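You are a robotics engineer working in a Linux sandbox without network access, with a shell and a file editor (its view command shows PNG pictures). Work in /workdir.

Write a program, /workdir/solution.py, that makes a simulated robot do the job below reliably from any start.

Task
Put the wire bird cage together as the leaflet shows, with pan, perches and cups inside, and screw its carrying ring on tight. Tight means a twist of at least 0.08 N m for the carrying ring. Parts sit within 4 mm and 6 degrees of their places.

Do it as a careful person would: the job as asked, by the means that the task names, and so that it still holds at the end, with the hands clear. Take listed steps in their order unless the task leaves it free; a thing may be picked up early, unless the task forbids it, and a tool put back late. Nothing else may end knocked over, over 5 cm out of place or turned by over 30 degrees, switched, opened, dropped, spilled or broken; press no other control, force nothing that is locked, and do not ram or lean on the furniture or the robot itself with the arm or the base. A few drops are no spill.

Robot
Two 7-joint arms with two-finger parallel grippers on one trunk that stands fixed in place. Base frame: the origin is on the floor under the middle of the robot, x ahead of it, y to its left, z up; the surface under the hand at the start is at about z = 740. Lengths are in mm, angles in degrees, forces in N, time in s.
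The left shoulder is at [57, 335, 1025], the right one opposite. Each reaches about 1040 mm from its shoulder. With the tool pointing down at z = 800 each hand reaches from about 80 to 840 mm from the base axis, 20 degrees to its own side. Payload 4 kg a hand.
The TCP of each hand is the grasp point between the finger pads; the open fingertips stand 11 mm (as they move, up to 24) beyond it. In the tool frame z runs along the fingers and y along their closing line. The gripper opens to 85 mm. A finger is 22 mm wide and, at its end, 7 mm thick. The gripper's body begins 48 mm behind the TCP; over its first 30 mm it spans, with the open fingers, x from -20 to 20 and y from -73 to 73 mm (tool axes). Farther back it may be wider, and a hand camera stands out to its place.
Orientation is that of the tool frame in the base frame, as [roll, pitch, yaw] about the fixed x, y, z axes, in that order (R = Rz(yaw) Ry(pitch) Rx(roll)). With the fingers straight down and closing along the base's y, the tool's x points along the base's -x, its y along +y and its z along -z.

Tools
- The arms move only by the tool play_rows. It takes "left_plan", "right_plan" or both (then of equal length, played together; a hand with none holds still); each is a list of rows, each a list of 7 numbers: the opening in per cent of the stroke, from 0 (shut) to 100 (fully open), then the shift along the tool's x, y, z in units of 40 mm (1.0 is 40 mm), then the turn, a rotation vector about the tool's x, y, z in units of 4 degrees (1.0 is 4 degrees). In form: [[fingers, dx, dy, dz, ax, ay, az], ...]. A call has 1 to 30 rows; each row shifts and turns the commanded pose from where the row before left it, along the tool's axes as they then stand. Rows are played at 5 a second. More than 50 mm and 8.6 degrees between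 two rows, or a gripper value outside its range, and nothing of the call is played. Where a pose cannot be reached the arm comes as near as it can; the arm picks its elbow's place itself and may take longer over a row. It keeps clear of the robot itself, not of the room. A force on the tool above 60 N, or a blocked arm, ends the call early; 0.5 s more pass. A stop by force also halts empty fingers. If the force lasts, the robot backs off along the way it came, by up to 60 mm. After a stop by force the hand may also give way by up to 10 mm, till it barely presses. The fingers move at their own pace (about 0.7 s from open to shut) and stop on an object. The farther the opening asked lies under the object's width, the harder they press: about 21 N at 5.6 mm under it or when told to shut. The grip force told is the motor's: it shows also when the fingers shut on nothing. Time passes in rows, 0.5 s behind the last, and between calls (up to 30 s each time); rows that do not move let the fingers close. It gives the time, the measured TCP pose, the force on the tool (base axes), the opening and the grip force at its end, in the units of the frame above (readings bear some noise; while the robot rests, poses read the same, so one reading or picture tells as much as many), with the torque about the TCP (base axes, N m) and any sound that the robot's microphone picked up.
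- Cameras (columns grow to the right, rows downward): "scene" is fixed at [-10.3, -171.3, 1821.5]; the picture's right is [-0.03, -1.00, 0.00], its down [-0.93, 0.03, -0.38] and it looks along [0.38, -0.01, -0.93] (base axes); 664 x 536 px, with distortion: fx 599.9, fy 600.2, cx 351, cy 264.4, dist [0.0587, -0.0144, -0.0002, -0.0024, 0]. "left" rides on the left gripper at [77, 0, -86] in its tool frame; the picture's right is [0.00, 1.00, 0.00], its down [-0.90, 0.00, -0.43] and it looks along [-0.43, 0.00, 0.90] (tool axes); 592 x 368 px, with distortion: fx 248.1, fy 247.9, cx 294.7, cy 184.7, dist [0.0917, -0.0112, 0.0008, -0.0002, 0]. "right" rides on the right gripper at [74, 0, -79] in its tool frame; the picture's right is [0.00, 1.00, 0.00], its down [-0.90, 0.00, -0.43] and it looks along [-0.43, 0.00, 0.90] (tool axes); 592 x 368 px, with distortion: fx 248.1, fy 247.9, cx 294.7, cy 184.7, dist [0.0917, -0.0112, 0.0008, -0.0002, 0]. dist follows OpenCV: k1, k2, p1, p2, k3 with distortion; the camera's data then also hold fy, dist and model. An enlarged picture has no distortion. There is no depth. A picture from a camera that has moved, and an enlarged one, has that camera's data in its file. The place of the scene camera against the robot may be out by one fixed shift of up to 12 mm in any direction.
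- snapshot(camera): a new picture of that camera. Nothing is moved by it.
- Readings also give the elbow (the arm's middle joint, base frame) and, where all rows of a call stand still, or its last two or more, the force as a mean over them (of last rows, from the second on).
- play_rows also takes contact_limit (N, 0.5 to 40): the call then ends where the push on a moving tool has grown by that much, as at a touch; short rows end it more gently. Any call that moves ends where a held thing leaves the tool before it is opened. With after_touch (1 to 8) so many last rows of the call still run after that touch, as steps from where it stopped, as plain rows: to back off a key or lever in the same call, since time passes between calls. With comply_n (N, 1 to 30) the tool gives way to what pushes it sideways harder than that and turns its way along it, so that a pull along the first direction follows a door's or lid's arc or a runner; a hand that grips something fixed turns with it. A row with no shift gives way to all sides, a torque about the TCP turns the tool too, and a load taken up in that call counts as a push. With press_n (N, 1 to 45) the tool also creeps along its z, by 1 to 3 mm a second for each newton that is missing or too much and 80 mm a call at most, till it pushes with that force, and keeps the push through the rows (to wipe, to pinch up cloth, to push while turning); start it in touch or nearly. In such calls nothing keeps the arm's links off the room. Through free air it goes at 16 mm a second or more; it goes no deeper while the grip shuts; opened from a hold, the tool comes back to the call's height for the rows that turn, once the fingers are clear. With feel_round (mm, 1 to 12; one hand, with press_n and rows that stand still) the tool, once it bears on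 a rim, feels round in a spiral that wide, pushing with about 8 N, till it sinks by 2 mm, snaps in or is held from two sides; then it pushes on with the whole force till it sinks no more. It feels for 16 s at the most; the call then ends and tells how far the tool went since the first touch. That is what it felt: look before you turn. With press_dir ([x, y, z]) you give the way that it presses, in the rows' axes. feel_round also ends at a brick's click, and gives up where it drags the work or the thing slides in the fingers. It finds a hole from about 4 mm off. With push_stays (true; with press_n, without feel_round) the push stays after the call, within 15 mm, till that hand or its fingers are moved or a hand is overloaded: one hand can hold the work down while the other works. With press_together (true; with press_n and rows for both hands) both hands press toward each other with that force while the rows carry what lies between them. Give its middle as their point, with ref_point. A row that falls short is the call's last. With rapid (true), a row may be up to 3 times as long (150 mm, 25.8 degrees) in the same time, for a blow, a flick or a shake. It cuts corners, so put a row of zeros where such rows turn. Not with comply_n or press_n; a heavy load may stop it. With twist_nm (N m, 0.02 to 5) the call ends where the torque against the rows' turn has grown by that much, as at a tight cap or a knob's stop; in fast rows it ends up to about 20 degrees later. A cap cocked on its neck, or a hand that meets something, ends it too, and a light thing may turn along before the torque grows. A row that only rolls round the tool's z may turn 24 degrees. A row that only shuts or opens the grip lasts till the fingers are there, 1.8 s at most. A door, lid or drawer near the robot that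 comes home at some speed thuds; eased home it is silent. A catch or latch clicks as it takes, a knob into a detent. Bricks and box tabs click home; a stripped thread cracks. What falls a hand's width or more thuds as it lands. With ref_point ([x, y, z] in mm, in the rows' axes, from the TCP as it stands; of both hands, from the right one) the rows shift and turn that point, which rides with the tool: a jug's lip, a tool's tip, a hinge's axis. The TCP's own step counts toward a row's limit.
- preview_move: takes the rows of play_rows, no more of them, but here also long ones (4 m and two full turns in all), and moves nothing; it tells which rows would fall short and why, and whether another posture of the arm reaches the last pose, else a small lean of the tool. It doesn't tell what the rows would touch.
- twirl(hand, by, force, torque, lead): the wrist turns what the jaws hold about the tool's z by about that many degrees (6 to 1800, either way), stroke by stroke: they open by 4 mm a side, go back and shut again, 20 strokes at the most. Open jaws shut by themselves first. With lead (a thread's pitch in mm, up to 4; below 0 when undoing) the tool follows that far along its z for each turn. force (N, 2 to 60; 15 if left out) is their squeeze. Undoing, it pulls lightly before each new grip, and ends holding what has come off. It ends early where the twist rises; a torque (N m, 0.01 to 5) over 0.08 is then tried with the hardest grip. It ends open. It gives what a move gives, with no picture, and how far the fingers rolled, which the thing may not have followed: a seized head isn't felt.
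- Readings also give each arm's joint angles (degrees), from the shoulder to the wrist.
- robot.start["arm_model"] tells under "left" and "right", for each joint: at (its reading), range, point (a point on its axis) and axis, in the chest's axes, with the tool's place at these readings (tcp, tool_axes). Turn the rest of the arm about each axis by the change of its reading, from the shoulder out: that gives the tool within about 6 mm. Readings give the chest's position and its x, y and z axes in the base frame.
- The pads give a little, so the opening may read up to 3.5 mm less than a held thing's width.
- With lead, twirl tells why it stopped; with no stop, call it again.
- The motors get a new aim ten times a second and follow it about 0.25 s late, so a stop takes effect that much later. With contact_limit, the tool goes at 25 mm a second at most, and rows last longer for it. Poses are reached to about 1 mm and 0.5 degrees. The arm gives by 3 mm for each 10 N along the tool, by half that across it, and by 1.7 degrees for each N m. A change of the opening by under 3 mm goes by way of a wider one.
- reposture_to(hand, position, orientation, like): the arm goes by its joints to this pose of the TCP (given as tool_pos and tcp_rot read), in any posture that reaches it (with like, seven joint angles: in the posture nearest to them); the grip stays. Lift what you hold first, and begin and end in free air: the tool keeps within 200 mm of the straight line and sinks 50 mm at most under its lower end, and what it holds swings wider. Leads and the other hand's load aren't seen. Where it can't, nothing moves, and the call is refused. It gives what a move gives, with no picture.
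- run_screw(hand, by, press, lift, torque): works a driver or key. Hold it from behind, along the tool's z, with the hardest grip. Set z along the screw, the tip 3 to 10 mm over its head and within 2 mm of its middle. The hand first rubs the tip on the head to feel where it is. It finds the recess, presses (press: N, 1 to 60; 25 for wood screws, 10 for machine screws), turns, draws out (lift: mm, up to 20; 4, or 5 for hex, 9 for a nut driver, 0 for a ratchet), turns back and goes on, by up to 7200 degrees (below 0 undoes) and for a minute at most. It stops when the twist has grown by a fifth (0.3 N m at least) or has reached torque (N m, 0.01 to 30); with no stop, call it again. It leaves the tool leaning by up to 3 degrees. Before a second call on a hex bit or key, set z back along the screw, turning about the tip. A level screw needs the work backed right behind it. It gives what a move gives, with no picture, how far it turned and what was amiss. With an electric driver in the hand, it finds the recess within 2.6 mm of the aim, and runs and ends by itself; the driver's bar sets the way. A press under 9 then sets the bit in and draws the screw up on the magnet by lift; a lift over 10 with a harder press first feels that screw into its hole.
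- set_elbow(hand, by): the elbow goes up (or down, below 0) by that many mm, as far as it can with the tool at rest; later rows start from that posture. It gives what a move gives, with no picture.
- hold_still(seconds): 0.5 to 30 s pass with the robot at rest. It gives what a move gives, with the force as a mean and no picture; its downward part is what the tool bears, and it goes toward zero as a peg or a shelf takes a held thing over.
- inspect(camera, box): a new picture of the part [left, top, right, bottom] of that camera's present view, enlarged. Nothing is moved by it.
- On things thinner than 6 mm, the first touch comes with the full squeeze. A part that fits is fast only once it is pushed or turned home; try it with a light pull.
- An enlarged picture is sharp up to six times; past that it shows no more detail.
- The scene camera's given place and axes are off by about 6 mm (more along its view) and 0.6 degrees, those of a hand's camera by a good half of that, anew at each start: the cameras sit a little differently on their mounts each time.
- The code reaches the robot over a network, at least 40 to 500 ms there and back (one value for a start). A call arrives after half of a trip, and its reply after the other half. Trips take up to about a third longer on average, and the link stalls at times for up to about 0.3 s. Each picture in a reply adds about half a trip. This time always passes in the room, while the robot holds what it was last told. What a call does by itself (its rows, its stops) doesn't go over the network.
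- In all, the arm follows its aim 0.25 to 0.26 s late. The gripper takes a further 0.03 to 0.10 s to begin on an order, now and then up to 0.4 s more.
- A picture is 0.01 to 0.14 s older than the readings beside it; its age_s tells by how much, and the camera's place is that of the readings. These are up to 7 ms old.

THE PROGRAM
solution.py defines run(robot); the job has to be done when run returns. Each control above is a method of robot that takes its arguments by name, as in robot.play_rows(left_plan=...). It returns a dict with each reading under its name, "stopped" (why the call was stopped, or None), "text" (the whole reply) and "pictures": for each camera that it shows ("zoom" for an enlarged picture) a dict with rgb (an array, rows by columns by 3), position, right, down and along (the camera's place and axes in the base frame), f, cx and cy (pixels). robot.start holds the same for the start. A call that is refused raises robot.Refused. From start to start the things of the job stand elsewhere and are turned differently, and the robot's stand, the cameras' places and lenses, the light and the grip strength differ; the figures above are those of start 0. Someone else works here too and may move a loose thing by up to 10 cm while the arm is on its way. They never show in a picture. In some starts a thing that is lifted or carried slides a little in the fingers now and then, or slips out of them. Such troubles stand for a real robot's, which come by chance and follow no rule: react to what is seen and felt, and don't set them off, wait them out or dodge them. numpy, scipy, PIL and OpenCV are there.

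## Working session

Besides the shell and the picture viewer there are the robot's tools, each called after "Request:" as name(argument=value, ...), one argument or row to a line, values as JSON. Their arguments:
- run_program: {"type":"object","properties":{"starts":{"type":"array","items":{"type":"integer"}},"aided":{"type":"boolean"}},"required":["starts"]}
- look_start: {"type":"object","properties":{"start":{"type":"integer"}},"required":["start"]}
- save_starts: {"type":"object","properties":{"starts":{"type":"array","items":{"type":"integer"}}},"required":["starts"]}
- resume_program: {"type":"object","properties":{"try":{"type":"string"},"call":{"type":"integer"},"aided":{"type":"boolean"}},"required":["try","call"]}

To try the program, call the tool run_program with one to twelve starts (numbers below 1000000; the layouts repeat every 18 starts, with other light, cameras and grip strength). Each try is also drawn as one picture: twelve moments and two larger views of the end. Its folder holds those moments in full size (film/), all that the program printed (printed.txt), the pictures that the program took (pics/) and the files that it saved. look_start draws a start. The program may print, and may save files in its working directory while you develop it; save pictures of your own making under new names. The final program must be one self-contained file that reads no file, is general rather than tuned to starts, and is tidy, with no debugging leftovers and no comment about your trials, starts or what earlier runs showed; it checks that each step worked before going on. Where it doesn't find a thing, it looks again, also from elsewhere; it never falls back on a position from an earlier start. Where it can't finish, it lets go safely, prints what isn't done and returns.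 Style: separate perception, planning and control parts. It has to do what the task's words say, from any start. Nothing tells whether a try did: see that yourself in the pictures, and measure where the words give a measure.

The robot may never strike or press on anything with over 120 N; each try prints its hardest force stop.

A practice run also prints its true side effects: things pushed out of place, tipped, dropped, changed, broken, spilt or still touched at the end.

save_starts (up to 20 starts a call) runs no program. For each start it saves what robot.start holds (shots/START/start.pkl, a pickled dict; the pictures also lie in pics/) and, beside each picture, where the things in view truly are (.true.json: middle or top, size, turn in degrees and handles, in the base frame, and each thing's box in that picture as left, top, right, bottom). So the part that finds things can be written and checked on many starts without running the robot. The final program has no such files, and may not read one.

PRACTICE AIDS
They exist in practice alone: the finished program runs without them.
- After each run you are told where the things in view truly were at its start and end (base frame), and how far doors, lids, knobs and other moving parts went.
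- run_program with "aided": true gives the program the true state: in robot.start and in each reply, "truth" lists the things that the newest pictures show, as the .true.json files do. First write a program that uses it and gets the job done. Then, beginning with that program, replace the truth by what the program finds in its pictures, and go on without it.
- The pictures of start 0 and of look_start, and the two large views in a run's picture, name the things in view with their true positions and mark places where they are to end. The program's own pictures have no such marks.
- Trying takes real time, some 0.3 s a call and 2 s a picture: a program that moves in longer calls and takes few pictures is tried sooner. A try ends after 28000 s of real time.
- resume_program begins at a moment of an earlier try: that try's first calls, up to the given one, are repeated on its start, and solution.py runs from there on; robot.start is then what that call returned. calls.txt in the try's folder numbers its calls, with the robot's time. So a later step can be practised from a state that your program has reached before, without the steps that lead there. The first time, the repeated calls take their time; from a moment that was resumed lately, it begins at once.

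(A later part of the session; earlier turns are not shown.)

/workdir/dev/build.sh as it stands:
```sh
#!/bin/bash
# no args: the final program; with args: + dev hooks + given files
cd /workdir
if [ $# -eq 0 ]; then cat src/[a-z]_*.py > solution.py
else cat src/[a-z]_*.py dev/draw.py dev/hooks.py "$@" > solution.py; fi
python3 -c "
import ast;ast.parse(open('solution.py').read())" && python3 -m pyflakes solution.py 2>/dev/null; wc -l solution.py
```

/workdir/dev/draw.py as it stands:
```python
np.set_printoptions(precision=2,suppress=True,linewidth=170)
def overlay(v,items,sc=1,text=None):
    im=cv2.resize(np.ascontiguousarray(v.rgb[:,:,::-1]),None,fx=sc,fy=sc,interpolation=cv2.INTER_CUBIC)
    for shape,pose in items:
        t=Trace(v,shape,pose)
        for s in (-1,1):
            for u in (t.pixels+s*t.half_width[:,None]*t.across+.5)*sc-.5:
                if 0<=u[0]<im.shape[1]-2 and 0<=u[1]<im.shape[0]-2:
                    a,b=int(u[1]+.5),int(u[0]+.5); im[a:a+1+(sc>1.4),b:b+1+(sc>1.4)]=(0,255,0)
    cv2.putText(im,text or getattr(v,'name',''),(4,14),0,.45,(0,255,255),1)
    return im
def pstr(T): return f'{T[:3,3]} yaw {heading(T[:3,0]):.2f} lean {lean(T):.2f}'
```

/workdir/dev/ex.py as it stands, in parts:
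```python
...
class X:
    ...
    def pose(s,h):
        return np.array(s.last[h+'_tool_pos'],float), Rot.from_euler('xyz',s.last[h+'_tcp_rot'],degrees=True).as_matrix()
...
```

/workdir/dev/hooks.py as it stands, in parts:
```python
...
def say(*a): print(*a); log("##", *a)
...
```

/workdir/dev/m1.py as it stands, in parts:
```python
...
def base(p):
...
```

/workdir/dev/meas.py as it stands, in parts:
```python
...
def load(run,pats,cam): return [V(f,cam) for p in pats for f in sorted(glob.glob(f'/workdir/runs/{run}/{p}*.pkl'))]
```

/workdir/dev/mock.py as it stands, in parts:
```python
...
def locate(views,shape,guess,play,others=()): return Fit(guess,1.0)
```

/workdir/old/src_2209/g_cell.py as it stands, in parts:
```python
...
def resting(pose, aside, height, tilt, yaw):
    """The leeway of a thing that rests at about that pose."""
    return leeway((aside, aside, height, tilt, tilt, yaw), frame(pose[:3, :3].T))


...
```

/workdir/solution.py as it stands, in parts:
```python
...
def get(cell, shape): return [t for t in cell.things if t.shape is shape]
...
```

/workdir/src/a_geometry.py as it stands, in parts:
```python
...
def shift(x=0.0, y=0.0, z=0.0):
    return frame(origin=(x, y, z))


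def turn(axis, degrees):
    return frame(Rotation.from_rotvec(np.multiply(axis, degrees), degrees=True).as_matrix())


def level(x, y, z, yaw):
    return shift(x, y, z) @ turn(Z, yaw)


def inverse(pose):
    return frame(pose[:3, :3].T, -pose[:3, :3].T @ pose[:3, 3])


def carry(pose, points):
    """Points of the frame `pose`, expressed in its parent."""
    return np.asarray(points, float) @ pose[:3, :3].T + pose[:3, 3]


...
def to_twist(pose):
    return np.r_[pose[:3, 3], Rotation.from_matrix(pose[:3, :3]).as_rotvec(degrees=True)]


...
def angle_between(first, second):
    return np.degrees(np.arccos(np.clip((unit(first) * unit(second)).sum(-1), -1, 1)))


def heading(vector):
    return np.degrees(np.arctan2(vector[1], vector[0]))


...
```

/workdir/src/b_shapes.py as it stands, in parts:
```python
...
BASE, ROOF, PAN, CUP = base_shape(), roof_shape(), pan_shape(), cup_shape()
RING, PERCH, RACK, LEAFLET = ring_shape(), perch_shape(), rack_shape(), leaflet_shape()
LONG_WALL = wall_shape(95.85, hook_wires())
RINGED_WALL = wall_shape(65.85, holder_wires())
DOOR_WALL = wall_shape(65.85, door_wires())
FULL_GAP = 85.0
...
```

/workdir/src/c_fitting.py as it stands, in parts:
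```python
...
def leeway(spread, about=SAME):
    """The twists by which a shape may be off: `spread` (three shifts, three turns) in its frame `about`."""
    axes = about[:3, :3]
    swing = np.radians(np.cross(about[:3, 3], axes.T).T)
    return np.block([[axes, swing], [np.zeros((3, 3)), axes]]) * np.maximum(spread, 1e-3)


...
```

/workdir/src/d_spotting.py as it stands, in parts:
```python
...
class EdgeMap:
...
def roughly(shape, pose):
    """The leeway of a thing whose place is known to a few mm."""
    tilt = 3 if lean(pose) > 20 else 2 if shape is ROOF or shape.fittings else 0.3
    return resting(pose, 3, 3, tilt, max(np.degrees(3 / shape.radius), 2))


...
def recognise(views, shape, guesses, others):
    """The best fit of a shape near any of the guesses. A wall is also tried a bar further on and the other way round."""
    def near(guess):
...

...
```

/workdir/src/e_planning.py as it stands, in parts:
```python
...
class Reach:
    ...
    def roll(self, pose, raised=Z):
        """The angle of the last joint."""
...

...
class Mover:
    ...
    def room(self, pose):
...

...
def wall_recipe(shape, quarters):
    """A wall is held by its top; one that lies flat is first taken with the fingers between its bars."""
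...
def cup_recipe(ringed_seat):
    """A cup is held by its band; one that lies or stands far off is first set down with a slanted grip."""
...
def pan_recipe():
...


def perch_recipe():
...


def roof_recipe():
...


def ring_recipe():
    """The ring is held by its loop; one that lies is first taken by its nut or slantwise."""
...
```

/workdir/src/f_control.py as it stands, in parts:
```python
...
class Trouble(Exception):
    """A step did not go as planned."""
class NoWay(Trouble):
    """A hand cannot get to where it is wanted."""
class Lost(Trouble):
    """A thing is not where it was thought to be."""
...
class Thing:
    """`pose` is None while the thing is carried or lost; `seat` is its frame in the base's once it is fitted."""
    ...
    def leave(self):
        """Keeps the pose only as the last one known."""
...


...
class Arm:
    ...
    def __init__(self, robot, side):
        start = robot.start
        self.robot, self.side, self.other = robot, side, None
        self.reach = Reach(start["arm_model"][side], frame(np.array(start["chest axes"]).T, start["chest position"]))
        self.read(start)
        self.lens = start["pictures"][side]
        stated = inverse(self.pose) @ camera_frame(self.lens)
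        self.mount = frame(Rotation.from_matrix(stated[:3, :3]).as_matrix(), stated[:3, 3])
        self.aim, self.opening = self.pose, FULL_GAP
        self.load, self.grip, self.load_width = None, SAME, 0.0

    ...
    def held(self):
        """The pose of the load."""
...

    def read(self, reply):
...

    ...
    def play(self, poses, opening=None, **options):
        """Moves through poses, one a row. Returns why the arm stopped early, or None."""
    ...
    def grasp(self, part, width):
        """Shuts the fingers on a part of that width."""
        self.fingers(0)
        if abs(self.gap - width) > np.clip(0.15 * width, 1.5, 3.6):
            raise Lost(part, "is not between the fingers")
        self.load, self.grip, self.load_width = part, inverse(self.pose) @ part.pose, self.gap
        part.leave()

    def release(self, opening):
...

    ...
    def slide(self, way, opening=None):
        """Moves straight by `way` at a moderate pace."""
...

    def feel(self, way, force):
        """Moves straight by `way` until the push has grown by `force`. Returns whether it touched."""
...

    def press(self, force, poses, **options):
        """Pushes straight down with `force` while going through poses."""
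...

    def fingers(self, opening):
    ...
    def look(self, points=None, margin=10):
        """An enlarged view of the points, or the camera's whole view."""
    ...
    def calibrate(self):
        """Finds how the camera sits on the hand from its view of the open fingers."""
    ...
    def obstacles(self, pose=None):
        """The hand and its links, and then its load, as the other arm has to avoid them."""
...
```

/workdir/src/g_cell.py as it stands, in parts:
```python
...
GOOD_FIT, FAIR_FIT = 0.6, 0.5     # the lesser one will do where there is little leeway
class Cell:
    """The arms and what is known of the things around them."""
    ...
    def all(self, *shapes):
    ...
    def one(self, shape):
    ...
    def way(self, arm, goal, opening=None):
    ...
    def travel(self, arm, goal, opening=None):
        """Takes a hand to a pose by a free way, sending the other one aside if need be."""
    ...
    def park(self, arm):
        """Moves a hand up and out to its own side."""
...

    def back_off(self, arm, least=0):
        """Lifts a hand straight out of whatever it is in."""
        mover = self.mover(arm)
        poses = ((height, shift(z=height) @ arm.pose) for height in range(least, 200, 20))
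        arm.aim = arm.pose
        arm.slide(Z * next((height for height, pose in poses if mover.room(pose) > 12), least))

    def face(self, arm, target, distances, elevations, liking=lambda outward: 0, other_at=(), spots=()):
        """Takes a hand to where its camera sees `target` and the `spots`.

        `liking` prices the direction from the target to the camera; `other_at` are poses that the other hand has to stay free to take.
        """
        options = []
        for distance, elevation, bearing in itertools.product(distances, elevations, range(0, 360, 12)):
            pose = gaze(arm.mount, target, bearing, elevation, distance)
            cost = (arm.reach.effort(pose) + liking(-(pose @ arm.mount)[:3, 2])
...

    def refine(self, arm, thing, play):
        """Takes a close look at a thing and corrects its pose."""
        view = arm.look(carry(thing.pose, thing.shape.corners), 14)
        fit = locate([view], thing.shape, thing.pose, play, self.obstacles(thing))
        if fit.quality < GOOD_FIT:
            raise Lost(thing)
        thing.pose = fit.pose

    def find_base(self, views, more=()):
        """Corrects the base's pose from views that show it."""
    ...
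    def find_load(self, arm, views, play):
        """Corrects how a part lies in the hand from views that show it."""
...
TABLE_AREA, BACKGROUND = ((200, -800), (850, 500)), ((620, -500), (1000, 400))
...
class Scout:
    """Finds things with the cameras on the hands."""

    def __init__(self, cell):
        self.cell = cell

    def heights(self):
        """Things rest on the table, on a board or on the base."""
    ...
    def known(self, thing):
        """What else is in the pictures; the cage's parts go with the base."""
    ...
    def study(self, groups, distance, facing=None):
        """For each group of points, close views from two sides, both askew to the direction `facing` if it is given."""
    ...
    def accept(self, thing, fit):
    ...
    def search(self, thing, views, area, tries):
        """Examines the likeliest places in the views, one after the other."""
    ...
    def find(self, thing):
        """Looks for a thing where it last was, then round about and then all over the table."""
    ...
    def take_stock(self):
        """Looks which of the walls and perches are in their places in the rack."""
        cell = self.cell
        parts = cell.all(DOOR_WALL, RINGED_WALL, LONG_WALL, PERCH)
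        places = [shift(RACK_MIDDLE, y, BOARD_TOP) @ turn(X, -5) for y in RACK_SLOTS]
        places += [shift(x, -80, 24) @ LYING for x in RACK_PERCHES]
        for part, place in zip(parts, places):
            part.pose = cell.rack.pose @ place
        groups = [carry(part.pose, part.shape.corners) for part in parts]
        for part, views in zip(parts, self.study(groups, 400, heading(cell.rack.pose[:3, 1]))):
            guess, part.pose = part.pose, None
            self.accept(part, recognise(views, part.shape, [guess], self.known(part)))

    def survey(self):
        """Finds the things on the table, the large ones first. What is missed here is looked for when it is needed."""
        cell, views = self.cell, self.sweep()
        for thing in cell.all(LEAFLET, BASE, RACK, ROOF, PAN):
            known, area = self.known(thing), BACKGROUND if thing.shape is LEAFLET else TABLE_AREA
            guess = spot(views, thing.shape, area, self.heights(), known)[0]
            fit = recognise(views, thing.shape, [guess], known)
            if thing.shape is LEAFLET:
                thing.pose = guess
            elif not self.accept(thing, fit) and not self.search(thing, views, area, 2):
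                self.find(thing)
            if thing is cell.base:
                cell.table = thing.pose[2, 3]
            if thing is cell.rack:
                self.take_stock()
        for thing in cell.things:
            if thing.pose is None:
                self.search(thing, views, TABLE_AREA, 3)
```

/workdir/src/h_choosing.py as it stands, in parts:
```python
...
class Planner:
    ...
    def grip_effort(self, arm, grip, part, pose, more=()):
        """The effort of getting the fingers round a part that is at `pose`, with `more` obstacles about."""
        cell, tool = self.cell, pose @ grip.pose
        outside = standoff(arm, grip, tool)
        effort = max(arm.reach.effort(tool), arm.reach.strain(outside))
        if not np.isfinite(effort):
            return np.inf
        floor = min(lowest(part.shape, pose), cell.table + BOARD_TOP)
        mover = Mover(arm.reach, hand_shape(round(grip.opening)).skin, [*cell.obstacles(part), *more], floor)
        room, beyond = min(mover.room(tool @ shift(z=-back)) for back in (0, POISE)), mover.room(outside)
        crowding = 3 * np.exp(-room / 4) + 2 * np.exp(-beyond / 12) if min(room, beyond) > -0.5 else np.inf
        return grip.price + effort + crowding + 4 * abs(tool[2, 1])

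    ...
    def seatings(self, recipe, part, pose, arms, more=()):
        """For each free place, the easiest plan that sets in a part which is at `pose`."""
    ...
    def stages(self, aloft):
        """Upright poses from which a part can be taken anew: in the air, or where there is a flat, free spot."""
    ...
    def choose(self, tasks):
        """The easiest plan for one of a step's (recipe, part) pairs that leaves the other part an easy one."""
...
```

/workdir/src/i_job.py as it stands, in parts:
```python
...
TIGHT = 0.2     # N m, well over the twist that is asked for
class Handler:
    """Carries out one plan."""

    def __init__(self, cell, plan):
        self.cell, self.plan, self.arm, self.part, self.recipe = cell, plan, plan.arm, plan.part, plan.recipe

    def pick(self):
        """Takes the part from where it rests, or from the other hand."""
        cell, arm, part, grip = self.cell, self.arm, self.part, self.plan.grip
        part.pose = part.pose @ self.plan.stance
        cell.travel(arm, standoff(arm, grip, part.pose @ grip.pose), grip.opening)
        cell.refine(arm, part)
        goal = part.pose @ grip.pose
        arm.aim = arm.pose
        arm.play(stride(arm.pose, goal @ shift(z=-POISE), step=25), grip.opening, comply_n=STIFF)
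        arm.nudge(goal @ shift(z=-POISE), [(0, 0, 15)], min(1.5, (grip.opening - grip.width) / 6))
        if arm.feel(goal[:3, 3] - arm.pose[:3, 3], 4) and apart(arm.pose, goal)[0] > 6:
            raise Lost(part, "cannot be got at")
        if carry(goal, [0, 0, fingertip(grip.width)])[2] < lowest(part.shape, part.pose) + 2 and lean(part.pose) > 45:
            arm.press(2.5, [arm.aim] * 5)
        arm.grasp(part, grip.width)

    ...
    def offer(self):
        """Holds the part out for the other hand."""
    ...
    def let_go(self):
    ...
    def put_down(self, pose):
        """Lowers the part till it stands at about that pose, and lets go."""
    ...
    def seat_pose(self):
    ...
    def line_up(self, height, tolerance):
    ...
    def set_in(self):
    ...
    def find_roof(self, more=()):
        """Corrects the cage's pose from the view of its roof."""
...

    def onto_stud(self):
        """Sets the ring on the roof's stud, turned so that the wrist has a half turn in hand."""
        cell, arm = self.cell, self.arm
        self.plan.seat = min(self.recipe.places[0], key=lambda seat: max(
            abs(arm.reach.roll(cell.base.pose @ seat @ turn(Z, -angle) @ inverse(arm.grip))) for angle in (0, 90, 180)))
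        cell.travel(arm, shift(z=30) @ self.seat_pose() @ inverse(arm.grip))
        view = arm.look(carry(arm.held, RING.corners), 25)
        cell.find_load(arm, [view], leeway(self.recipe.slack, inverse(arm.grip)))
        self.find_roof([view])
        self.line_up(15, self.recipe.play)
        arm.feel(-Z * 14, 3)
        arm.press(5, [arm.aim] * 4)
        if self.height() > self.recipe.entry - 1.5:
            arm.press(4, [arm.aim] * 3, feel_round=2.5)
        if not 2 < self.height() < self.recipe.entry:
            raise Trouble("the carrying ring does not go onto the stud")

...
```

```bash
cd /workdir; python3 - <<'PYEOF'
s=open('src/i_job.py').read()
a=s.index('    def onto_stud(self):')
s=s[:a]+'''    def on_stud(self):
        offset = (inverse(self.seat_pose()) @ self.arm.held)[:3, 3]
        return self.part.shape is RING and np.hypot(*offset[:2]) < 5 and abs(offset[2]) < self.recipe.entry

    def onto_stud(self):
        """Sets the ring on the roof's stud, turned so that the wrist has a half turn in hand."""
        cell, arm = self.cell, self.arm
        self.plan.seat = min(self.recipe.places[0], key=lambda seat: max(
            abs(arm.reach.roll(cell.base.pose @ seat @ turn(Z, -angle) @ inverse(arm.grip))) for angle in (0, 90, 180)))
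        cell.travel(arm, shift(z=30) @ self.seat_pose() @ inverse(arm.grip))
        view = arm.look(carry(arm.held, RING.corners), 25)
        cell.find_load(arm, [view], leeway(self.recipe.slack, inverse(arm.grip)))
        self.find_roof([view])
        self.line_up(15, self.recipe.play)
        arm.feel(-Z * 14, 3)
        arm.press(5, [arm.aim] * 4)
        if self.height() > self.recipe.entry - 1.5:
            arm.press(4, [arm.aim] * 3, feel_round=2.5)
        if not self.on_stud():
            raise Trouble("the carrying ring does not go onto the stud")

    def turned(self, angles):
        """Tool poses that turn the ring inward by these angles."""
        return [self.arm.aim @ self.arm.grip @ turn(Z, -angle) @ inverse(self.arm.grip) for angle in angles]

    def half_turn(self):
        """Turns the ring on by half a turn, or till it is tight. Returns whether it is."""
        arm, begun = self.arm, heading(self.arm.held[:3, 0])
        for _ in range(12):
            left = 180 - (begun - heading(arm.held[:3, 0]) + 20) % 360 + 20
            if arm.moment[2] >= TIGHT or (left < 8 and arm.moment[2] < TIGHT / 2):
                break
            if arm.moment[2] >= TIGHT / 2 or arm.press(5, self.turned(np.arange(left, 0, -10)[::-1]), twist_nm=0.15):
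                arm.press(5, self.turned((1, 2, 2, 2)))
        say("stroke", round(self.height(), 2), arm.force, arm.moment, arm.gap)
        return arm.moment[2] >= TIGHT

    def screw_on(self):
        arm, ring = self.arm, self.part
        if not self.on_stud():
            self.onto_stud()
        start, strokes = self.height(), 0
        while not self.half_turn():
            strokes += 1
            if strokes > 5 and start - self.height() < 1:
                raise Trouble("the carrying ring does not take the thread")
            ring.pose = arm.held
            arm.release(50)
            if strokes > 24:
                raise Lost(ring, "does not get tight")
            arm.play(self.turned(range(-20, -181, -20)))
            arm.grasp(ring, self.plan.grip.width)
        ring.pose, ring.seat = arm.held, inverse(self.cell.base.pose) @ arm.held
        arm.release(40)
        arm.slide(Z * 70)


# ----------------------------------------------------------------------------
# The job
# ----------------------------------------------------------------------------

MOST_SETBACKS = 9


class Job:
    """Goes through the leaflet's steps, checks each part and starts over with it after a setback."""

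    def __init__(self, robot):
        self.cell = Cell(robot)
        self.scout, self.planner, self.handler = Scout(self.cell), Planner(self.cell), None

    def take(self, tasks):
        for _, part in tasks:
            if part.pose is None:
                self.scout.find(part)
        plan = self.planner.choose(tasks)
        self.handler = handler = Handler(self.cell, plan, plan.part.pose @ plan.stance)
        handler.pick()
        if plan.seat is None or not handler.on_stud():
            plan.arm.slide(Z * 45)

    def hand_over(self):
        giver = self.handler
        giver.offer()
        plan = min(self.planner.seatings(giver.recipe, giver.part, giver.part.pose, [giver.arm.other],
                                         giver.arm.obstacles()[:3]), key=lambda plan: plan.cost)
        if not np.isfinite(plan.cost):
            raise NoWay(f"the other hand cannot take the {plan.part.name}")
        taker = Handler(self.cell, plan, self.planner.stages(aloft=False)[-1])
        taker.pick()
        self.handler = taker
        giver.let_go()

    def deliver(self):
        handler, plan = self.handler, self.handler.plan
        if plan.part.shape is RING and plan.seat is not None:
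            handler.screw_on()
        elif plan.seat is not None:
            handler.set_in()
        elif plan.grip.aloft:
            self.hand_over()
        else:
            handler.put_down(plan.stage)

    def check(self):
        """Makes sure that the part which was just let go sits in its place."""
        cell, handler, part = self.cell, self.handler, self.handler.part
        arm = handler.arm.other if handler.recipe.watched else handler.arm
        corners = carry(part.pose, part.shape.corners)

        def sits(views):
            fit = locate(views, part.shape, part.pose, resting(part.pose, 1.5, 2, 1, 1), cell.obstacles(part))
            offset = fit.pose[:3, 3] - part.pose[:3, 3]
            say("check", part.name, round(fit.quality, 2), to_twist(inverse(part.pose) @ fit.pose))
            return (fit.quality >= FAIR_FIT and np.hypot(*offset[:2]) < 3.8 and abs(offset[2]) < 5
                    and angle_between(fit.pose[:3, 2], part.pose[:3, 2]) < 5)

        views = [] if handler.recipe.watched else [arm.look(corners)]
        if part.shape is not RING:
            views.append(arm.look(np.vstack([corners, carry(cell.base.pose, BASE.corners)])))
            cell.find_base(views[-1:])
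        if not sits(views):
            close, wide = self.scout.study([corners, carry(cell.base.pose, BASE.corners)], 350)
            cell.find_base(wide)
            if not sits(close):
                part.seat = None
                raise Lost(part, "does not sit in its place")
        self.handler = None

    def recover(self):
        """Gets the hands clear. A part that keeps giving trouble is put down, to be taken in another way."""
        cell, handler = self.cell, self.handler
        for arm in sorted(cell.arms, key=lambda arm: arm.load is not None):
            if arm.load is None and arm.gap < arm.clear_opening - 2:
                arm.fingers(arm.clear_opening)
            cell.back_off(arm)
        if handler and handler.arm.load:
            handler.setbacks += 1
            if handler.setbacks > 2:
                self.planner.shun(handler.plan)
                handler.put_down(handler.origin)

    def advance(self, tasks):
        if self.cell.base.pose is None:
            self.scout.find(self.cell.base)
        elif self.handler and self.handler.arm.load:
            self.deliver()
        elif self.handler and self.handler.part.seat is not None:
            self.check()
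        else:
            self.handler = None
            self.take(tasks)

    def persist(self, action, finished):
        """Repeats an action till its aim is reached, recovering from what goes wrong."""
        setbacks, troubled = 0, False
        while not finished():
            try:
                if troubled:
                    troubled = False
                    self.recover()
                action()
            except Trouble as trouble:
                print(f"Setback: {trouble}.")
                setbacks, troubled = setbacks + 1, True
                if setbacks > MOST_SETBACKS:
                    raise
                if self.handler and not self.handler.arm.load and not isinstance(trouble, Lost):
                    self.planner.shun(self.handler.plan)

    def step(self, *recipes):
        def tasks():
            return [(recipe, part) for recipe in recipes for part in self.cell.all(recipe.shape) if part.seat is None]
        self.persist(lambda: self.advance(tasks()), lambda: not tasks() and self.handler is None)

    def assemble(self):
        cell = self.cell
        for arm in cell.arms:
            arm.calibrate()
        self.persist(self.scout.survey, lambda: self.scout.surveyed)
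        self.step(pan_recipe())
        self.step(wall_recipe(LONG_WALL, (0, 2)))
        self.step(wall_recipe(DOOR_WALL, (1, 3)), wall_recipe(RINGED_WALL, (1, 3)))
        self.step(perch_recipe())
        self.step(cup_recipe(cell.one(RINGED_WALL).seat))
        self.step(roof_recipe())
        self.step(ring_recipe())

    def stand_down(self):
        """Puts down what is still held and takes the hands away."""
        for arm in self.cell.arms:
            if arm.load:
                with contextlib.suppress(Trouble):
                    self.cell.back_off(arm)
                    self.handler.put_down(self.handler.origin)
            with contextlib.suppress(Trouble):
                self.cell.back_off(arm)
                self.cell.park(arm)


def run(robot):
    job = Job(robot)
    try:
        job.assemble()
    except Trouble as trouble:
        left = [thing.name for thing in job.cell.things if thing.seat is None and thing.shape not in (BASE, RACK, LEAFLET)]
        print(f"Giving up because {trouble}. Not fitted: {', '.join(left) or 'nothing, but the last check is open'}.")
    job.stand_down()
'''
s=s.replace('''    """Carries out one plan."""

    def __init__(self, cell, plan):
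        self.cell, self.plan, self.arm, self.part, self.recipe = cell, plan, plan.arm, plan.part, plan.recipe
''','''    """Carries out one plan. `origin` is a pose at which the part can be put down again."""

    def __init__(self, cell, plan, origin):
        self.cell, self.plan, self.origin, self.setbacks = cell, plan, origin, 0
        self.arm, self.part, self.recipe = plan.arm, plan.part, plan.recipe
''')
s=s.replace('''        part.pose = part.pose @ self.plan.stance
''','''        part.pose, arm.clear_opening = part.pose @ self.plan.stance, grip.opening
''')
open('src/i_job.py','w').write(s)

s=open('src/f_control.py').read()
s=s.replace("        self.aim, self.opening = self.pose, FULL_GAP\n","        self.aim, self.opening, self.clear_opening = self.pose, FULL_GAP, 0.0\n")
open('src/f_control.py','w').write(s)

s=open('src/g_cell.py').read()
a=s.index('    def back_off('); b=s.index('    def face(')
s=s[:a]+'''    def back_off(self, arm):
        """Lifts a hand straight out of whatever it is in or near."""
        mover = self.mover(arm, () if arm.load else arm.other.obstacles(), arm.load)
        least = 50 if arm.pose[2, 3] < self.table + 200 else 0
        height = next((height for height in range(least, 200, 20) if mover.room(shift(z=height) @ arm.pose) > 12), least)
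        if height:
            arm.aim = arm.pose
            arm.slide(Z * height)

'''+s[b:]
s=s.replace("def refine(self, arm, thing, play):","def refine(self, arm, thing):").replace("fit = locate([view], thing.shape, thing.pose, play, self.obstacles(thing))","fit = locate([view], thing.shape, thing.pose, roughly(thing.shape, thing.pose), self.obstacles(thing))")
s=s.replace('''    def __init__(self, cell):
        self.cell = cell

    def heights''','''    def __init__(self, cell):
        self.cell, self.surveyed = cell, False

    def heights''')
s=s.replace('''            guess, part.pose = part.pose, None
            self.accept(part, recognise(views, part.shape, [guess], self.known(part)))''','''            part.leave()
            self.accept(part, recognise(views, part.shape, [part.last], self.known(part)))''')
s=s.replace('''        for thing in cell.all(LEAFLET, BASE, RACK, ROOF, PAN):
''','''        for thing in cell.things:
            thing.pose = None
        for thing in cell.all(LEAFLET, BASE, RACK, ROOF, PAN):
''')
s=s.replace('''                self.search(thing, views, TABLE_AREA, 3)
''','''                self.search(thing, views, TABLE_AREA, 3)
        self.surveyed = True
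''')
open('src/g_cell.py','w').write(s)

s=open('src/h_choosing.py').read()
s=s.replace('''    def __init__(self, cell):
        self.cell = cell
''','''    """Weighs the ways of taking parts by how easy they are on the arms and how much room they leave."""

    def __init__(self, cell):
        self.cell, self.shunned = cell, []

    def shun(self, plan):
        """Makes a way that has failed less attractive."""
        self.shunned.append((plan.part, plan.arm, plan.grip))
''')
s=s.replace("        return grip.price + effort + crowding + 4 * abs(tool[2, 1])","        return grip.price + effort + crowding + 4 * abs(tool[2, 1]) + 1.5 * self.shunned.count((part, arm, grip))")
open('src/h_choosing.py','w').write(s)
PYEOF
cat > dev/xcommon.py <<'PYEOF'
SHAPES = {"cage base": BASE, "tin pan": PAN, "cage roof": ROOF, "long cage wall": LONG_WALL, "ringed cage wall": RINGED_WALL,
          "cage door wall": DOOR_WALL, "wooden perch": PERCH, "blue feed cup": CUP, "carrying ring": RING}
def from_truth(truth):
    out = []
    for t in truth:
        n = t["name"]; c = t["centre"]
        if n == "parts board":
            if t["size"][2] > 20: out.append(Thing("rack", RACK, level(c[0], c[1], 740, t["yaw"])))
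            continue
        if n == "leaflet": out.append(Thing(n, LEAFLET, level(c[0], c[1], 740, t["yaw"]))); continue
        sh = SHAPES[n]; R = level(*c, t["yaw"])
        if "wall" in n: R = R @ turn(X, -t["tilt"] if t["tilt"] < 45 else 90)
        if n == "wooden perch": R = R @ turn(X, 90)
        out.append(Thing(n, sh, R @ shift(*-sh.middle)))
    return out
def seed(cell, truth):
    for t in from_truth(truth):
        next(x for x in cell.all(t.shape) if x.pose is None).pose = t.pose
PYEOF
dev/build.sh dev/xcommon.py; grep -n "tilt" -r shots/2/pics/000_scene.true.json | head -3; python3 - <<'PYEOF'
import json
for n in (0,2,4,7,8,9,11,13,16):
    seen={}
    for c in ['scene','right','left']:
        for t in json.load(open(f'/workdir/shots/{n}/pics/000_{c}.true.json'))['things']:
            if t.get('tilt',0)>20 and 'perch' not in t['name']: seen[tuple(t['centre'])]={k:v for k,v in t.items() if k not in('box',)}
    print(n,list(seen.values()))
PYEOF
```

```text
2074 solution.py
1:{"time_s": 0.0, "things": [{"name": "cage base", "centre": [449.0, -84.0, 818.0], "size": [236.0, 176.0, 156.0], "yaw": -91.0, "tilt": 0, "foot_top_z": [740.0, 896.0], "box": [258, 245, 395, 325]}, {"name": "tin pan", "centre": [342.0, -364.0, 758.0], "size": [181.0, 121.0, 18.0], "yaw": -85.0, "tilt": 0, "foot_top_z": [749.0, 767.0], "box": [403, 347, 489, 433]}, {"name": "cage roof", "centre": [575.0, -454.0, 789.0], "size": [222.0, 162.0, 85.0], "yaw": 76.0, "tilt": 3, "foot_top_z": [740.0, 839.0], "box": [449, 246, 582, 367]}, {"name": "long cage wall", "centre": [577.0, 297.0, 819.0], "size": [192.0, 11.0, 140.0], "yaw": -88.0, "tilt": 4, "foot_top_z": [748.0, 889.0], "box": [144, 130, 227, 194]}, {"name": "long cage wall", "centre": [507.0, 294.0, 819.0], "size": [192.0, 11.0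, 140.0], "yaw": -88.0, "tilt": 4, "foot_top_z": [748.0, 889.0], "box": [120, 155, 217, 222]}, {"name": "ringed cage wall", "centre": [290.0, 5.0, 761.0], "size": [132.0, 42.0, 140.0], "yaw": 85.0, "tilt": 90, "foot_top_z": [740.0, 782.0], "box": [210, 301, 292, 390]}, {"name": "cage door wall", "centre": [334.0, 288.0, 819.0], "size": [132.0, 4.0, 140.0], "yaw": -88.0, "tilt": 4, "foot_top_z": [749.0, 889.0], "box": [93, 232, 169, 286]}, {"name": "wooden perch", "centre": [368.0, 182.0, 764.0], "size": [10.0, 134.0, 10.0], "yaw": -88.0, "tilt": 0, "foot_top_z": [759.0, 769.0], "box": [177, 247, 209, 305]}, {"name": "blue feed cup", "centre": [292.0, -159.0, 756.0], "size": [37.0, 37.0, 32.0], "yaw": 20.0, "tilt": 0, "foot_top_z": [740.0, 772.0]}, {"name": "wooden perch", "centre": [369.0, 139.0, 764.0], "size": [10.0, 134.0, 10.0], "yaw": -88.0, "tilt": 0, "foot_top_z": [759.0, 769.0], "box": [196, 254, 228, 312]}, {"name": "blue feed cup", "centre": [391.0, -616.0, 756.0], "size": [37.0, 37.0, 32.0], "yaw": 124.0, "tilt": 0, "foot_top_z": [740.0, 772.0], "box": [558, 406, 579, 427]}, {"name": "carrying ring", "centre": [306.0, -546.0, 774.0], "size": [37.0, 24.0, 49.0], "yaw": 23.0, "tilt": 0, "foot_top_z": [749.0, 798.0], "box": [512, 432, 526, 452]}, {"name": "parts board", "centre": [445.0, 257.0, 755.0], "size": [280.0, 330.0, 31.0], "yaw": -88.0, "tilt": 0, "foot_top_z": [740.0, 771.0], "box": [82, 150, 245, 327]}, {"name": "leaflet", "centre": [764.0, -27.0, 873.0], "size": [420.0, 193.0, 265.0], "yaw": -90.0, "tilt": 0, "foot_top_z": [740.0, 1005.0], "box": [259, 34, 477, 230]}]}
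0 [{'name': 'blue feed cup', 'centre': [301.0, -643.0, 756.0], 'size': [37.0, 37.0, 32.0], 'yaw': -180.0, 'tilt': 66, 'foot_top_z': [730.0, 783.0]}]
2 [{'name': 'ringed cage wall', 'centre': [290.0, 5.0, 761.0], 'size': [132.0, 42.0, 140.0], 'yaw': 85.0, 'tilt': 90, 'foot_top_z': [740.0, 782.0]}]
4 [{'name': 'blue feed cup', 'centre': [289.0, -601.0, 757.0], 'size': [37.0, 37.0, 32.0], 'yaw': 91.0, 'tilt': 65, 'foot_top_z': [727.0, 787.0]}]
7 [{'name': 'carrying ring', 'centre': [436.0, -647.0, 756.0], 'size': [37.0, 24.0, 49.0], 'yaw': 28.0, 'tilt': 79, 'foot_top_z': [731.0, 781.0]}]
8 [{'name': 'blue feed cup', 'centre': [245.0, -566.0, 756.0], 'size': [37.0, 37.0, 32.0], 'yaw': -23.0, 'tilt': 66, 'foot_top_z': [730.0, 783.0]}, {'name': 'blue feed cup', 'centre': [387.0, -648.0, 756.0], 'size': [37.0, 37.0, 32.0], 'yaw': 55.0, 'tilt': 66, 'foot_top_z': [730.0, 783.0]}]
9 [{'name': 'blue feed cup', 'centre': [282.0, -580.0, 757.0], 'size': [37.0, 37.0, 32.0], 'yaw': -123.0, 'tilt': 64, 'foot_top_z': [727.0, 787.0]}]
11 [{'name': 'carrying ring', 'centre': [384.0, -700.0, 748.0], 'size': [37.0, 24.0, 49.0], 'yaw': -171.0, 'tilt': 106, 'foot_top_z': [729.0, 767.0]}]
13 [{'name': 'blue feed cup', 'centre': [417.0, -637.0, 757.0], 'size': [37.0, 37.0, 32.0], 'yaw': 153.0, 'tilt': 65, 'foot_top_z': [726.0, 787.0]}]
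16 [{'name': 'blue feed cup', 'centre': [264.0, -584.0, 757.0], 'size': [37.0, 37.0, 32.0], 'yaw': -107.0, 'tilt': 64, 'foot_top_z': [727.0, 787.0]}]
```

```bash
cd /workdir && ls -la . src dev && wc -l src/* && cat dev/build.sh && cat dev/hooks.py
```

```text
.:
total 140
drwxr-xr-x 10 agent agent   4096 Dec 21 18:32 .
drwxr-xr-x 22 root  root    4096 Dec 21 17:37 ..
drwxr-xr-x  2 agent agent   4096 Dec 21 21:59 dev
drwxr-xr-x  4 agent agent   4096 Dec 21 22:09 old
drwxr-xr-x  2 agent agent   4096 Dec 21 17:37 pics
drwxr-xr-x 41 agent agent   4096 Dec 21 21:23 runs
drwxr-xr-x 20 agent agent   4096 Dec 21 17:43 shots
-rw-r--r--  1 agent agent 101639 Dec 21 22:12 solution.py
drwxr-xr-x  2 agent agent   4096 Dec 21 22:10 src
drwxr-xr-x  3 agent agent   4096 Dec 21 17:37 start0
drwxr-xr-x  2 agent agent   4096 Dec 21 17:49 view

dev:
total 284
drwxr-xr-x  2 agent agent 4096 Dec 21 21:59 .
drwxr-xr-x 10 agent agent 4096 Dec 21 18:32 ..
-rw-r--r--  1 agent agent  243 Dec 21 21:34 all3.sh
-rw-r--r--  1 agent agent 2497 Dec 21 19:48 ba.py
-rwxr-xr-x  1 agent agent  347 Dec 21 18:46 build.sh
-rw-r--r--  1 agent agent  787 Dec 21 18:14 cal16.pkl
-rw-r--r--  1 agent agent  692 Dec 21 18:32 draw.py
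-rw-r--r--  1 agent agent  540 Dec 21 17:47 e1.py
-rw-r--r--  1 agent agent 1940 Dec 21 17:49 e2.py
-rw-r--r--  1 agent agent 1494 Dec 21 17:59 e3.py
-rw-r--r--  1 agent agent 1282 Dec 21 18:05 e4.py
-rw-r--r--  1 agent agent 3749 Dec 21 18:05 ex.py
-rw-r--r--  1 agent agent 3415 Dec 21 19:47 hooks.py
-rw-r--r--  1 agent agent  665 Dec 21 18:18 layouts.py
-rwxr-xr-x  1 agent agent  337 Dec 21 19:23 lg.sh
-rw-r--r--  1 agent agent 1997 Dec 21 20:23 lib.py
-rw-r--r--  1 agent agent 1743 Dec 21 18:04 m1.py
-rw-r--r--  1 agent agent  542 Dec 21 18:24 m10.py
-rw-r--r--  1 agent agent  575 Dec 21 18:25 m11.py
-rw-r--r--  1 agent agent 1468 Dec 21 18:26 m12.py
-rw-r--r--  1 agent agent 4258 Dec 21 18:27 m13.py
-rw-r--r--  1 agent agent 1859 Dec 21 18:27 m14.py
-rw-r--r--  1 agent agent  936 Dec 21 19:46 m15.py
-rw-r--r--  1 agent agent  839 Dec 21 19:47 m16.py
-rw-r--r--  1 agent agent  601 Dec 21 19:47 m17.py
-rw-r--r--  1 agent agent  610 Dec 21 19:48 m18.py
-rw-r--r--  1 agent agent 1657 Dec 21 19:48 m19.py
-rw-r--r--  1 agent agent  749 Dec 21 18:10 m2.py
-rw-r--r--  1 agent agent  690 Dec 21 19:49 m20.py
-rw-r--r--  1 agent agent  414 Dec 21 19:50 m21.py
-rw-r--r--  1 agent agent 1320 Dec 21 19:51 m22.py
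-rw-r--r--  1 agent agent 1195 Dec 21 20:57 m23.py
-rw-r--r--  1 agent agent  670 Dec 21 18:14 m3.py
-rw-r--r--  1 agent agent 1512 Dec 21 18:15 m4.py
-rw-r--r--  1 agent agent 2601 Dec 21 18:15 m5.py
-rw-r--r--  1 agent agent 1180 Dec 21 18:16 m6.py
-rw-r--r--  1 agent agent 2438 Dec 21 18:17 m7.py
-rw-r--r--  1 agent agent  317 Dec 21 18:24 m8.py
-rw-r--r--  1 agent agent  553 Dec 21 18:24 m9.py
-rw-r--r--  1 agent agent 5138 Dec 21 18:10 meas.py
-rw-r--r--  1 agent agent 1985 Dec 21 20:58 mock.py
-rw-r--r--  1 agent agent  737 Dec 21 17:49 mont.py
-rw-r--r--  1 agent agent  770 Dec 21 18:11 par.pkl
-rwxr-xr-x  1 agent agent  276 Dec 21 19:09 resume.sh
-rw-r--r--  1 agent agent  848 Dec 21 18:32 t1.py
-rw-r--r--  1 agent agent 1712 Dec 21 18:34 t2.py
-rw-r--r--  1 agent agent 1261 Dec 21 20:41 t3.py
-rw-r--r--  1 agent agent 1213 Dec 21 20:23 t4.py
-rw-r--r--  1 agent agent  931 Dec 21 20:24 t5.py
-rw-r--r--  1 agent agent  422 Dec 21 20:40 t6.py
-rw-r--r--  1 agent agent 1690 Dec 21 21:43 t7.py
-rw-r--r--  1 agent agent 1443 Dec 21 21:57 t8.py
-rw-r--r--  1 agent agent  808 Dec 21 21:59 t9.py
-rw-r--r--  1 agent agent  487 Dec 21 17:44 truths.py
-rw-r--r--  1 agent agent  267 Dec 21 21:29 v1.py
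-rw-r--r--  1 agent agent  450 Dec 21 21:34 v2.py
-rw-r--r--  1 agent agent 1087 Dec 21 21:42 v3.py
-rw-r--r--  1 agent agent  567 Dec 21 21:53 v4.py
-rw-r--r--  1 agent agent  648 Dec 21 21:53 v5.py
-rw-r--r--  1 agent agent  625 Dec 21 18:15 walls16.pkl
-rw-r--r--  1 agent agent 6442 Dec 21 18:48 x1.py
-rw-r--r--  1 agent agent 1375 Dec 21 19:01 x2.py
-rw-r--r--  1 agent agent  965 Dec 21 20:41 x3.py
-rw-r--r--  1 agent agent 1576 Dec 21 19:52 x4.py
-rw-r--r--  1 agent agent 2432 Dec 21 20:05 x5.py
-rw-r--r--  1 agent agent  852 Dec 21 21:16 x6.py
-rw-r--r--  1 agent agent  961 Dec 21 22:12 xcommon.py

src:
total 124
drwxr-xr-x  2 agent agent  4096 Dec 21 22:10 .
drwxr-xr-x 10 agent agent  4096 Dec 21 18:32 ..
-rw-r--r--  1 agent agent  2234 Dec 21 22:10 a_geometry.py
-rw-r--r--  1 agent agent 14528 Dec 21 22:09 b_shapes.py
-rw-r--r--  1 agent agent  9398 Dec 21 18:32 c_fitting.py
-rw-r--r--  1 agent agent 10244 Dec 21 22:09 d_spotting.py
-rw-r--r--  1 agent agent 13958 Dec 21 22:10 e_planning.py
-rw-r--r--  1 agent agent  9605 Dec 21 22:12 f_control.py
-rw-r--r--  1 agent agent 13050 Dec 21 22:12 g_cell.py
-rw-r--r--  1 agent agent  6708 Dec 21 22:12 h_choosing.py
-rw-r--r--  1 agent agent 16846 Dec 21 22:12 i_job.py
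   88 src/a_geometry.py
  295 src/b_shapes.py
  192 src/c_fitting.py
  185 src/d_spotting.py
  265 src/e_planning.py
  204 src/f_control.py
  262 src/g_cell.py
  124 src/h_choosing.py
  371 src/i_job.py
 1986 total
#!/bin/bash
# no args: the final program; with args: + dev hooks + given files
cd /workdir
if [ $# -eq 0 ]; then cat src/[a-z]_*.py > solution.py
else cat src/[a-z]_*.py dev/draw.py dev/hooks.py "$@" > solution.py; fi
python3 -c "
import ast;ast.parse(open('solution.py').read())" && python3 -m pyflakes solution.py 2>/dev/null; wc -l solution.py
# ---- development hooks (never part of the final program)
import os, pickle, time
np.set_printoptions(precision=2, suppress=True, linewidth=200)
_log = open("log.txt", "w", buffering=1)
_count = {"view": 0, "fit": 0, "call": 0}
SHAPE_NAMES = {id(v): k for k, v in list(globals().items()) if isinstance(v, Shape)}
def log(*a): print(*a, file=_log)
def say(*a): print(*a); log("##", *a)
class Spy:
    def __init__(s, robot):
        s.robot, s.start, s.Refused, s.last = robot, robot.start, robot.Refused, robot.start
        s.truth = {}
        s.note(robot.start)
    def note(s, r):
        if r.get("truth"): s.seen = r["truth"]
    def __getattr__(s, name):
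        def call(**k):
            _count["call"] += 1
            try: r = getattr(s.robot, name)(**k)
            except s.Refused as e:
                log(_count["call"], name, "REFUSED", e); raise
            s.note(r)
            if "right_tool_pos" in r: s.last = r
            sides = [h for h in ("left", "right") if f"{h}_plan" in k or k.get("hand") == h]
            short = {a: (len(b) if a.endswith("_plan") else b) for a, b in k.items()}
            extra = ""
            for h in sides:
                if f"{h}_tool_pos" in r:
                    extra += f" {h[0]} {r[h+'_tool_pos']} {r[h+'_tcp_rot']} F{r[h+'_wrist_force']} M{r[h+'_moment']} gap {r[h+'_finger_gap']} J{[round(j) for j in r[h+'_joint angles']]}"
            notes = [l for l in r["text"].split("\n") if l.strip() and not l.startswith(("time_s", "left_", "right_", "chest"))] if name not in ("inspect", "snapshot") else []
            log(_count["call"], r.get("time_s", ""), name, short, extra, "STOP " + str(r["stopped"]) if r.get("stopped") else "", " | ".join(notes)[:400])
            return r
        return call
_look, _locate = Arm.look, locate
def _spy_look(self, *a, **k):
    v = _look(self, *a, **k)
    v.name = f"v{_count['view']:03d}_c{_count['call']}{self.side[0]}"; _count["view"] += 1
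    v.tool = self.pose
    return v
Arm.look = _spy_look
def dump_view(v):
    os.makedirs("views", exist_ok=True)
    name = getattr(v, "name", "x")
    if not os.path.exists(f"views/{name}.pkl"):
        hands = [(p, [g for g in range(90) if hand_shape(g) is sh][0]) for p, sh in v.screens]
        pickle.dump(dict(png=cv2.imencode(".png", v.rgb)[1], f=v.focal, cx=v.centre[0] + .5, cy=v.centre[1] + .5, pose=v.pose, hands=hands, tool=getattr(v, "tool", None)), open(f"views/{name}.pkl", "wb"))
    return name
def locate(views, shape, guess, play, others=()):
    fit = _locate(views, shape, guess, play, others)
    n = _count["fit"]; _count["fit"] += 1
    what = SHAPE_NAMES.get(id(shape), "?")
    os.makedirs("fits", exist_ok=True)
    log(f"  fit {n} {what} q={fit.quality:.2f} n={sum(map(len, fit.traces))} {pstr(fit.pose)} moved {to_twist(inverse(guess) @ fit.pose)} {[getattr(v,'name','') for v in views]}")
    ims = [overlay(v, [(shape, fit.pose)], text=f"{n} {what} q{fit.quality:.2f} {getattr(v,'name','')}") for v in views]
    H = max(i.shape[0] for i in ims)
    cv2.imwrite(f"fits/{n:03d}_{what}.jpg", np.hstack([cv2.copyMakeBorder(i, 0, H - i.shape[0], 0, 0, 0) for i in ims]), [cv2.IMWRITE_JPEG_QUALITY, 88])
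    pickle.dump(dict(views=[dump_view(v) for v in views], shape=what, guess=guess, play=play, pose=fit.pose, q=fit.quality, others=[(p, SHAPE_NAMES.get(id(sh))) for p, sh in others]), open(f"fits/{n:03d}.pkl", "wb"))
    return fit
```

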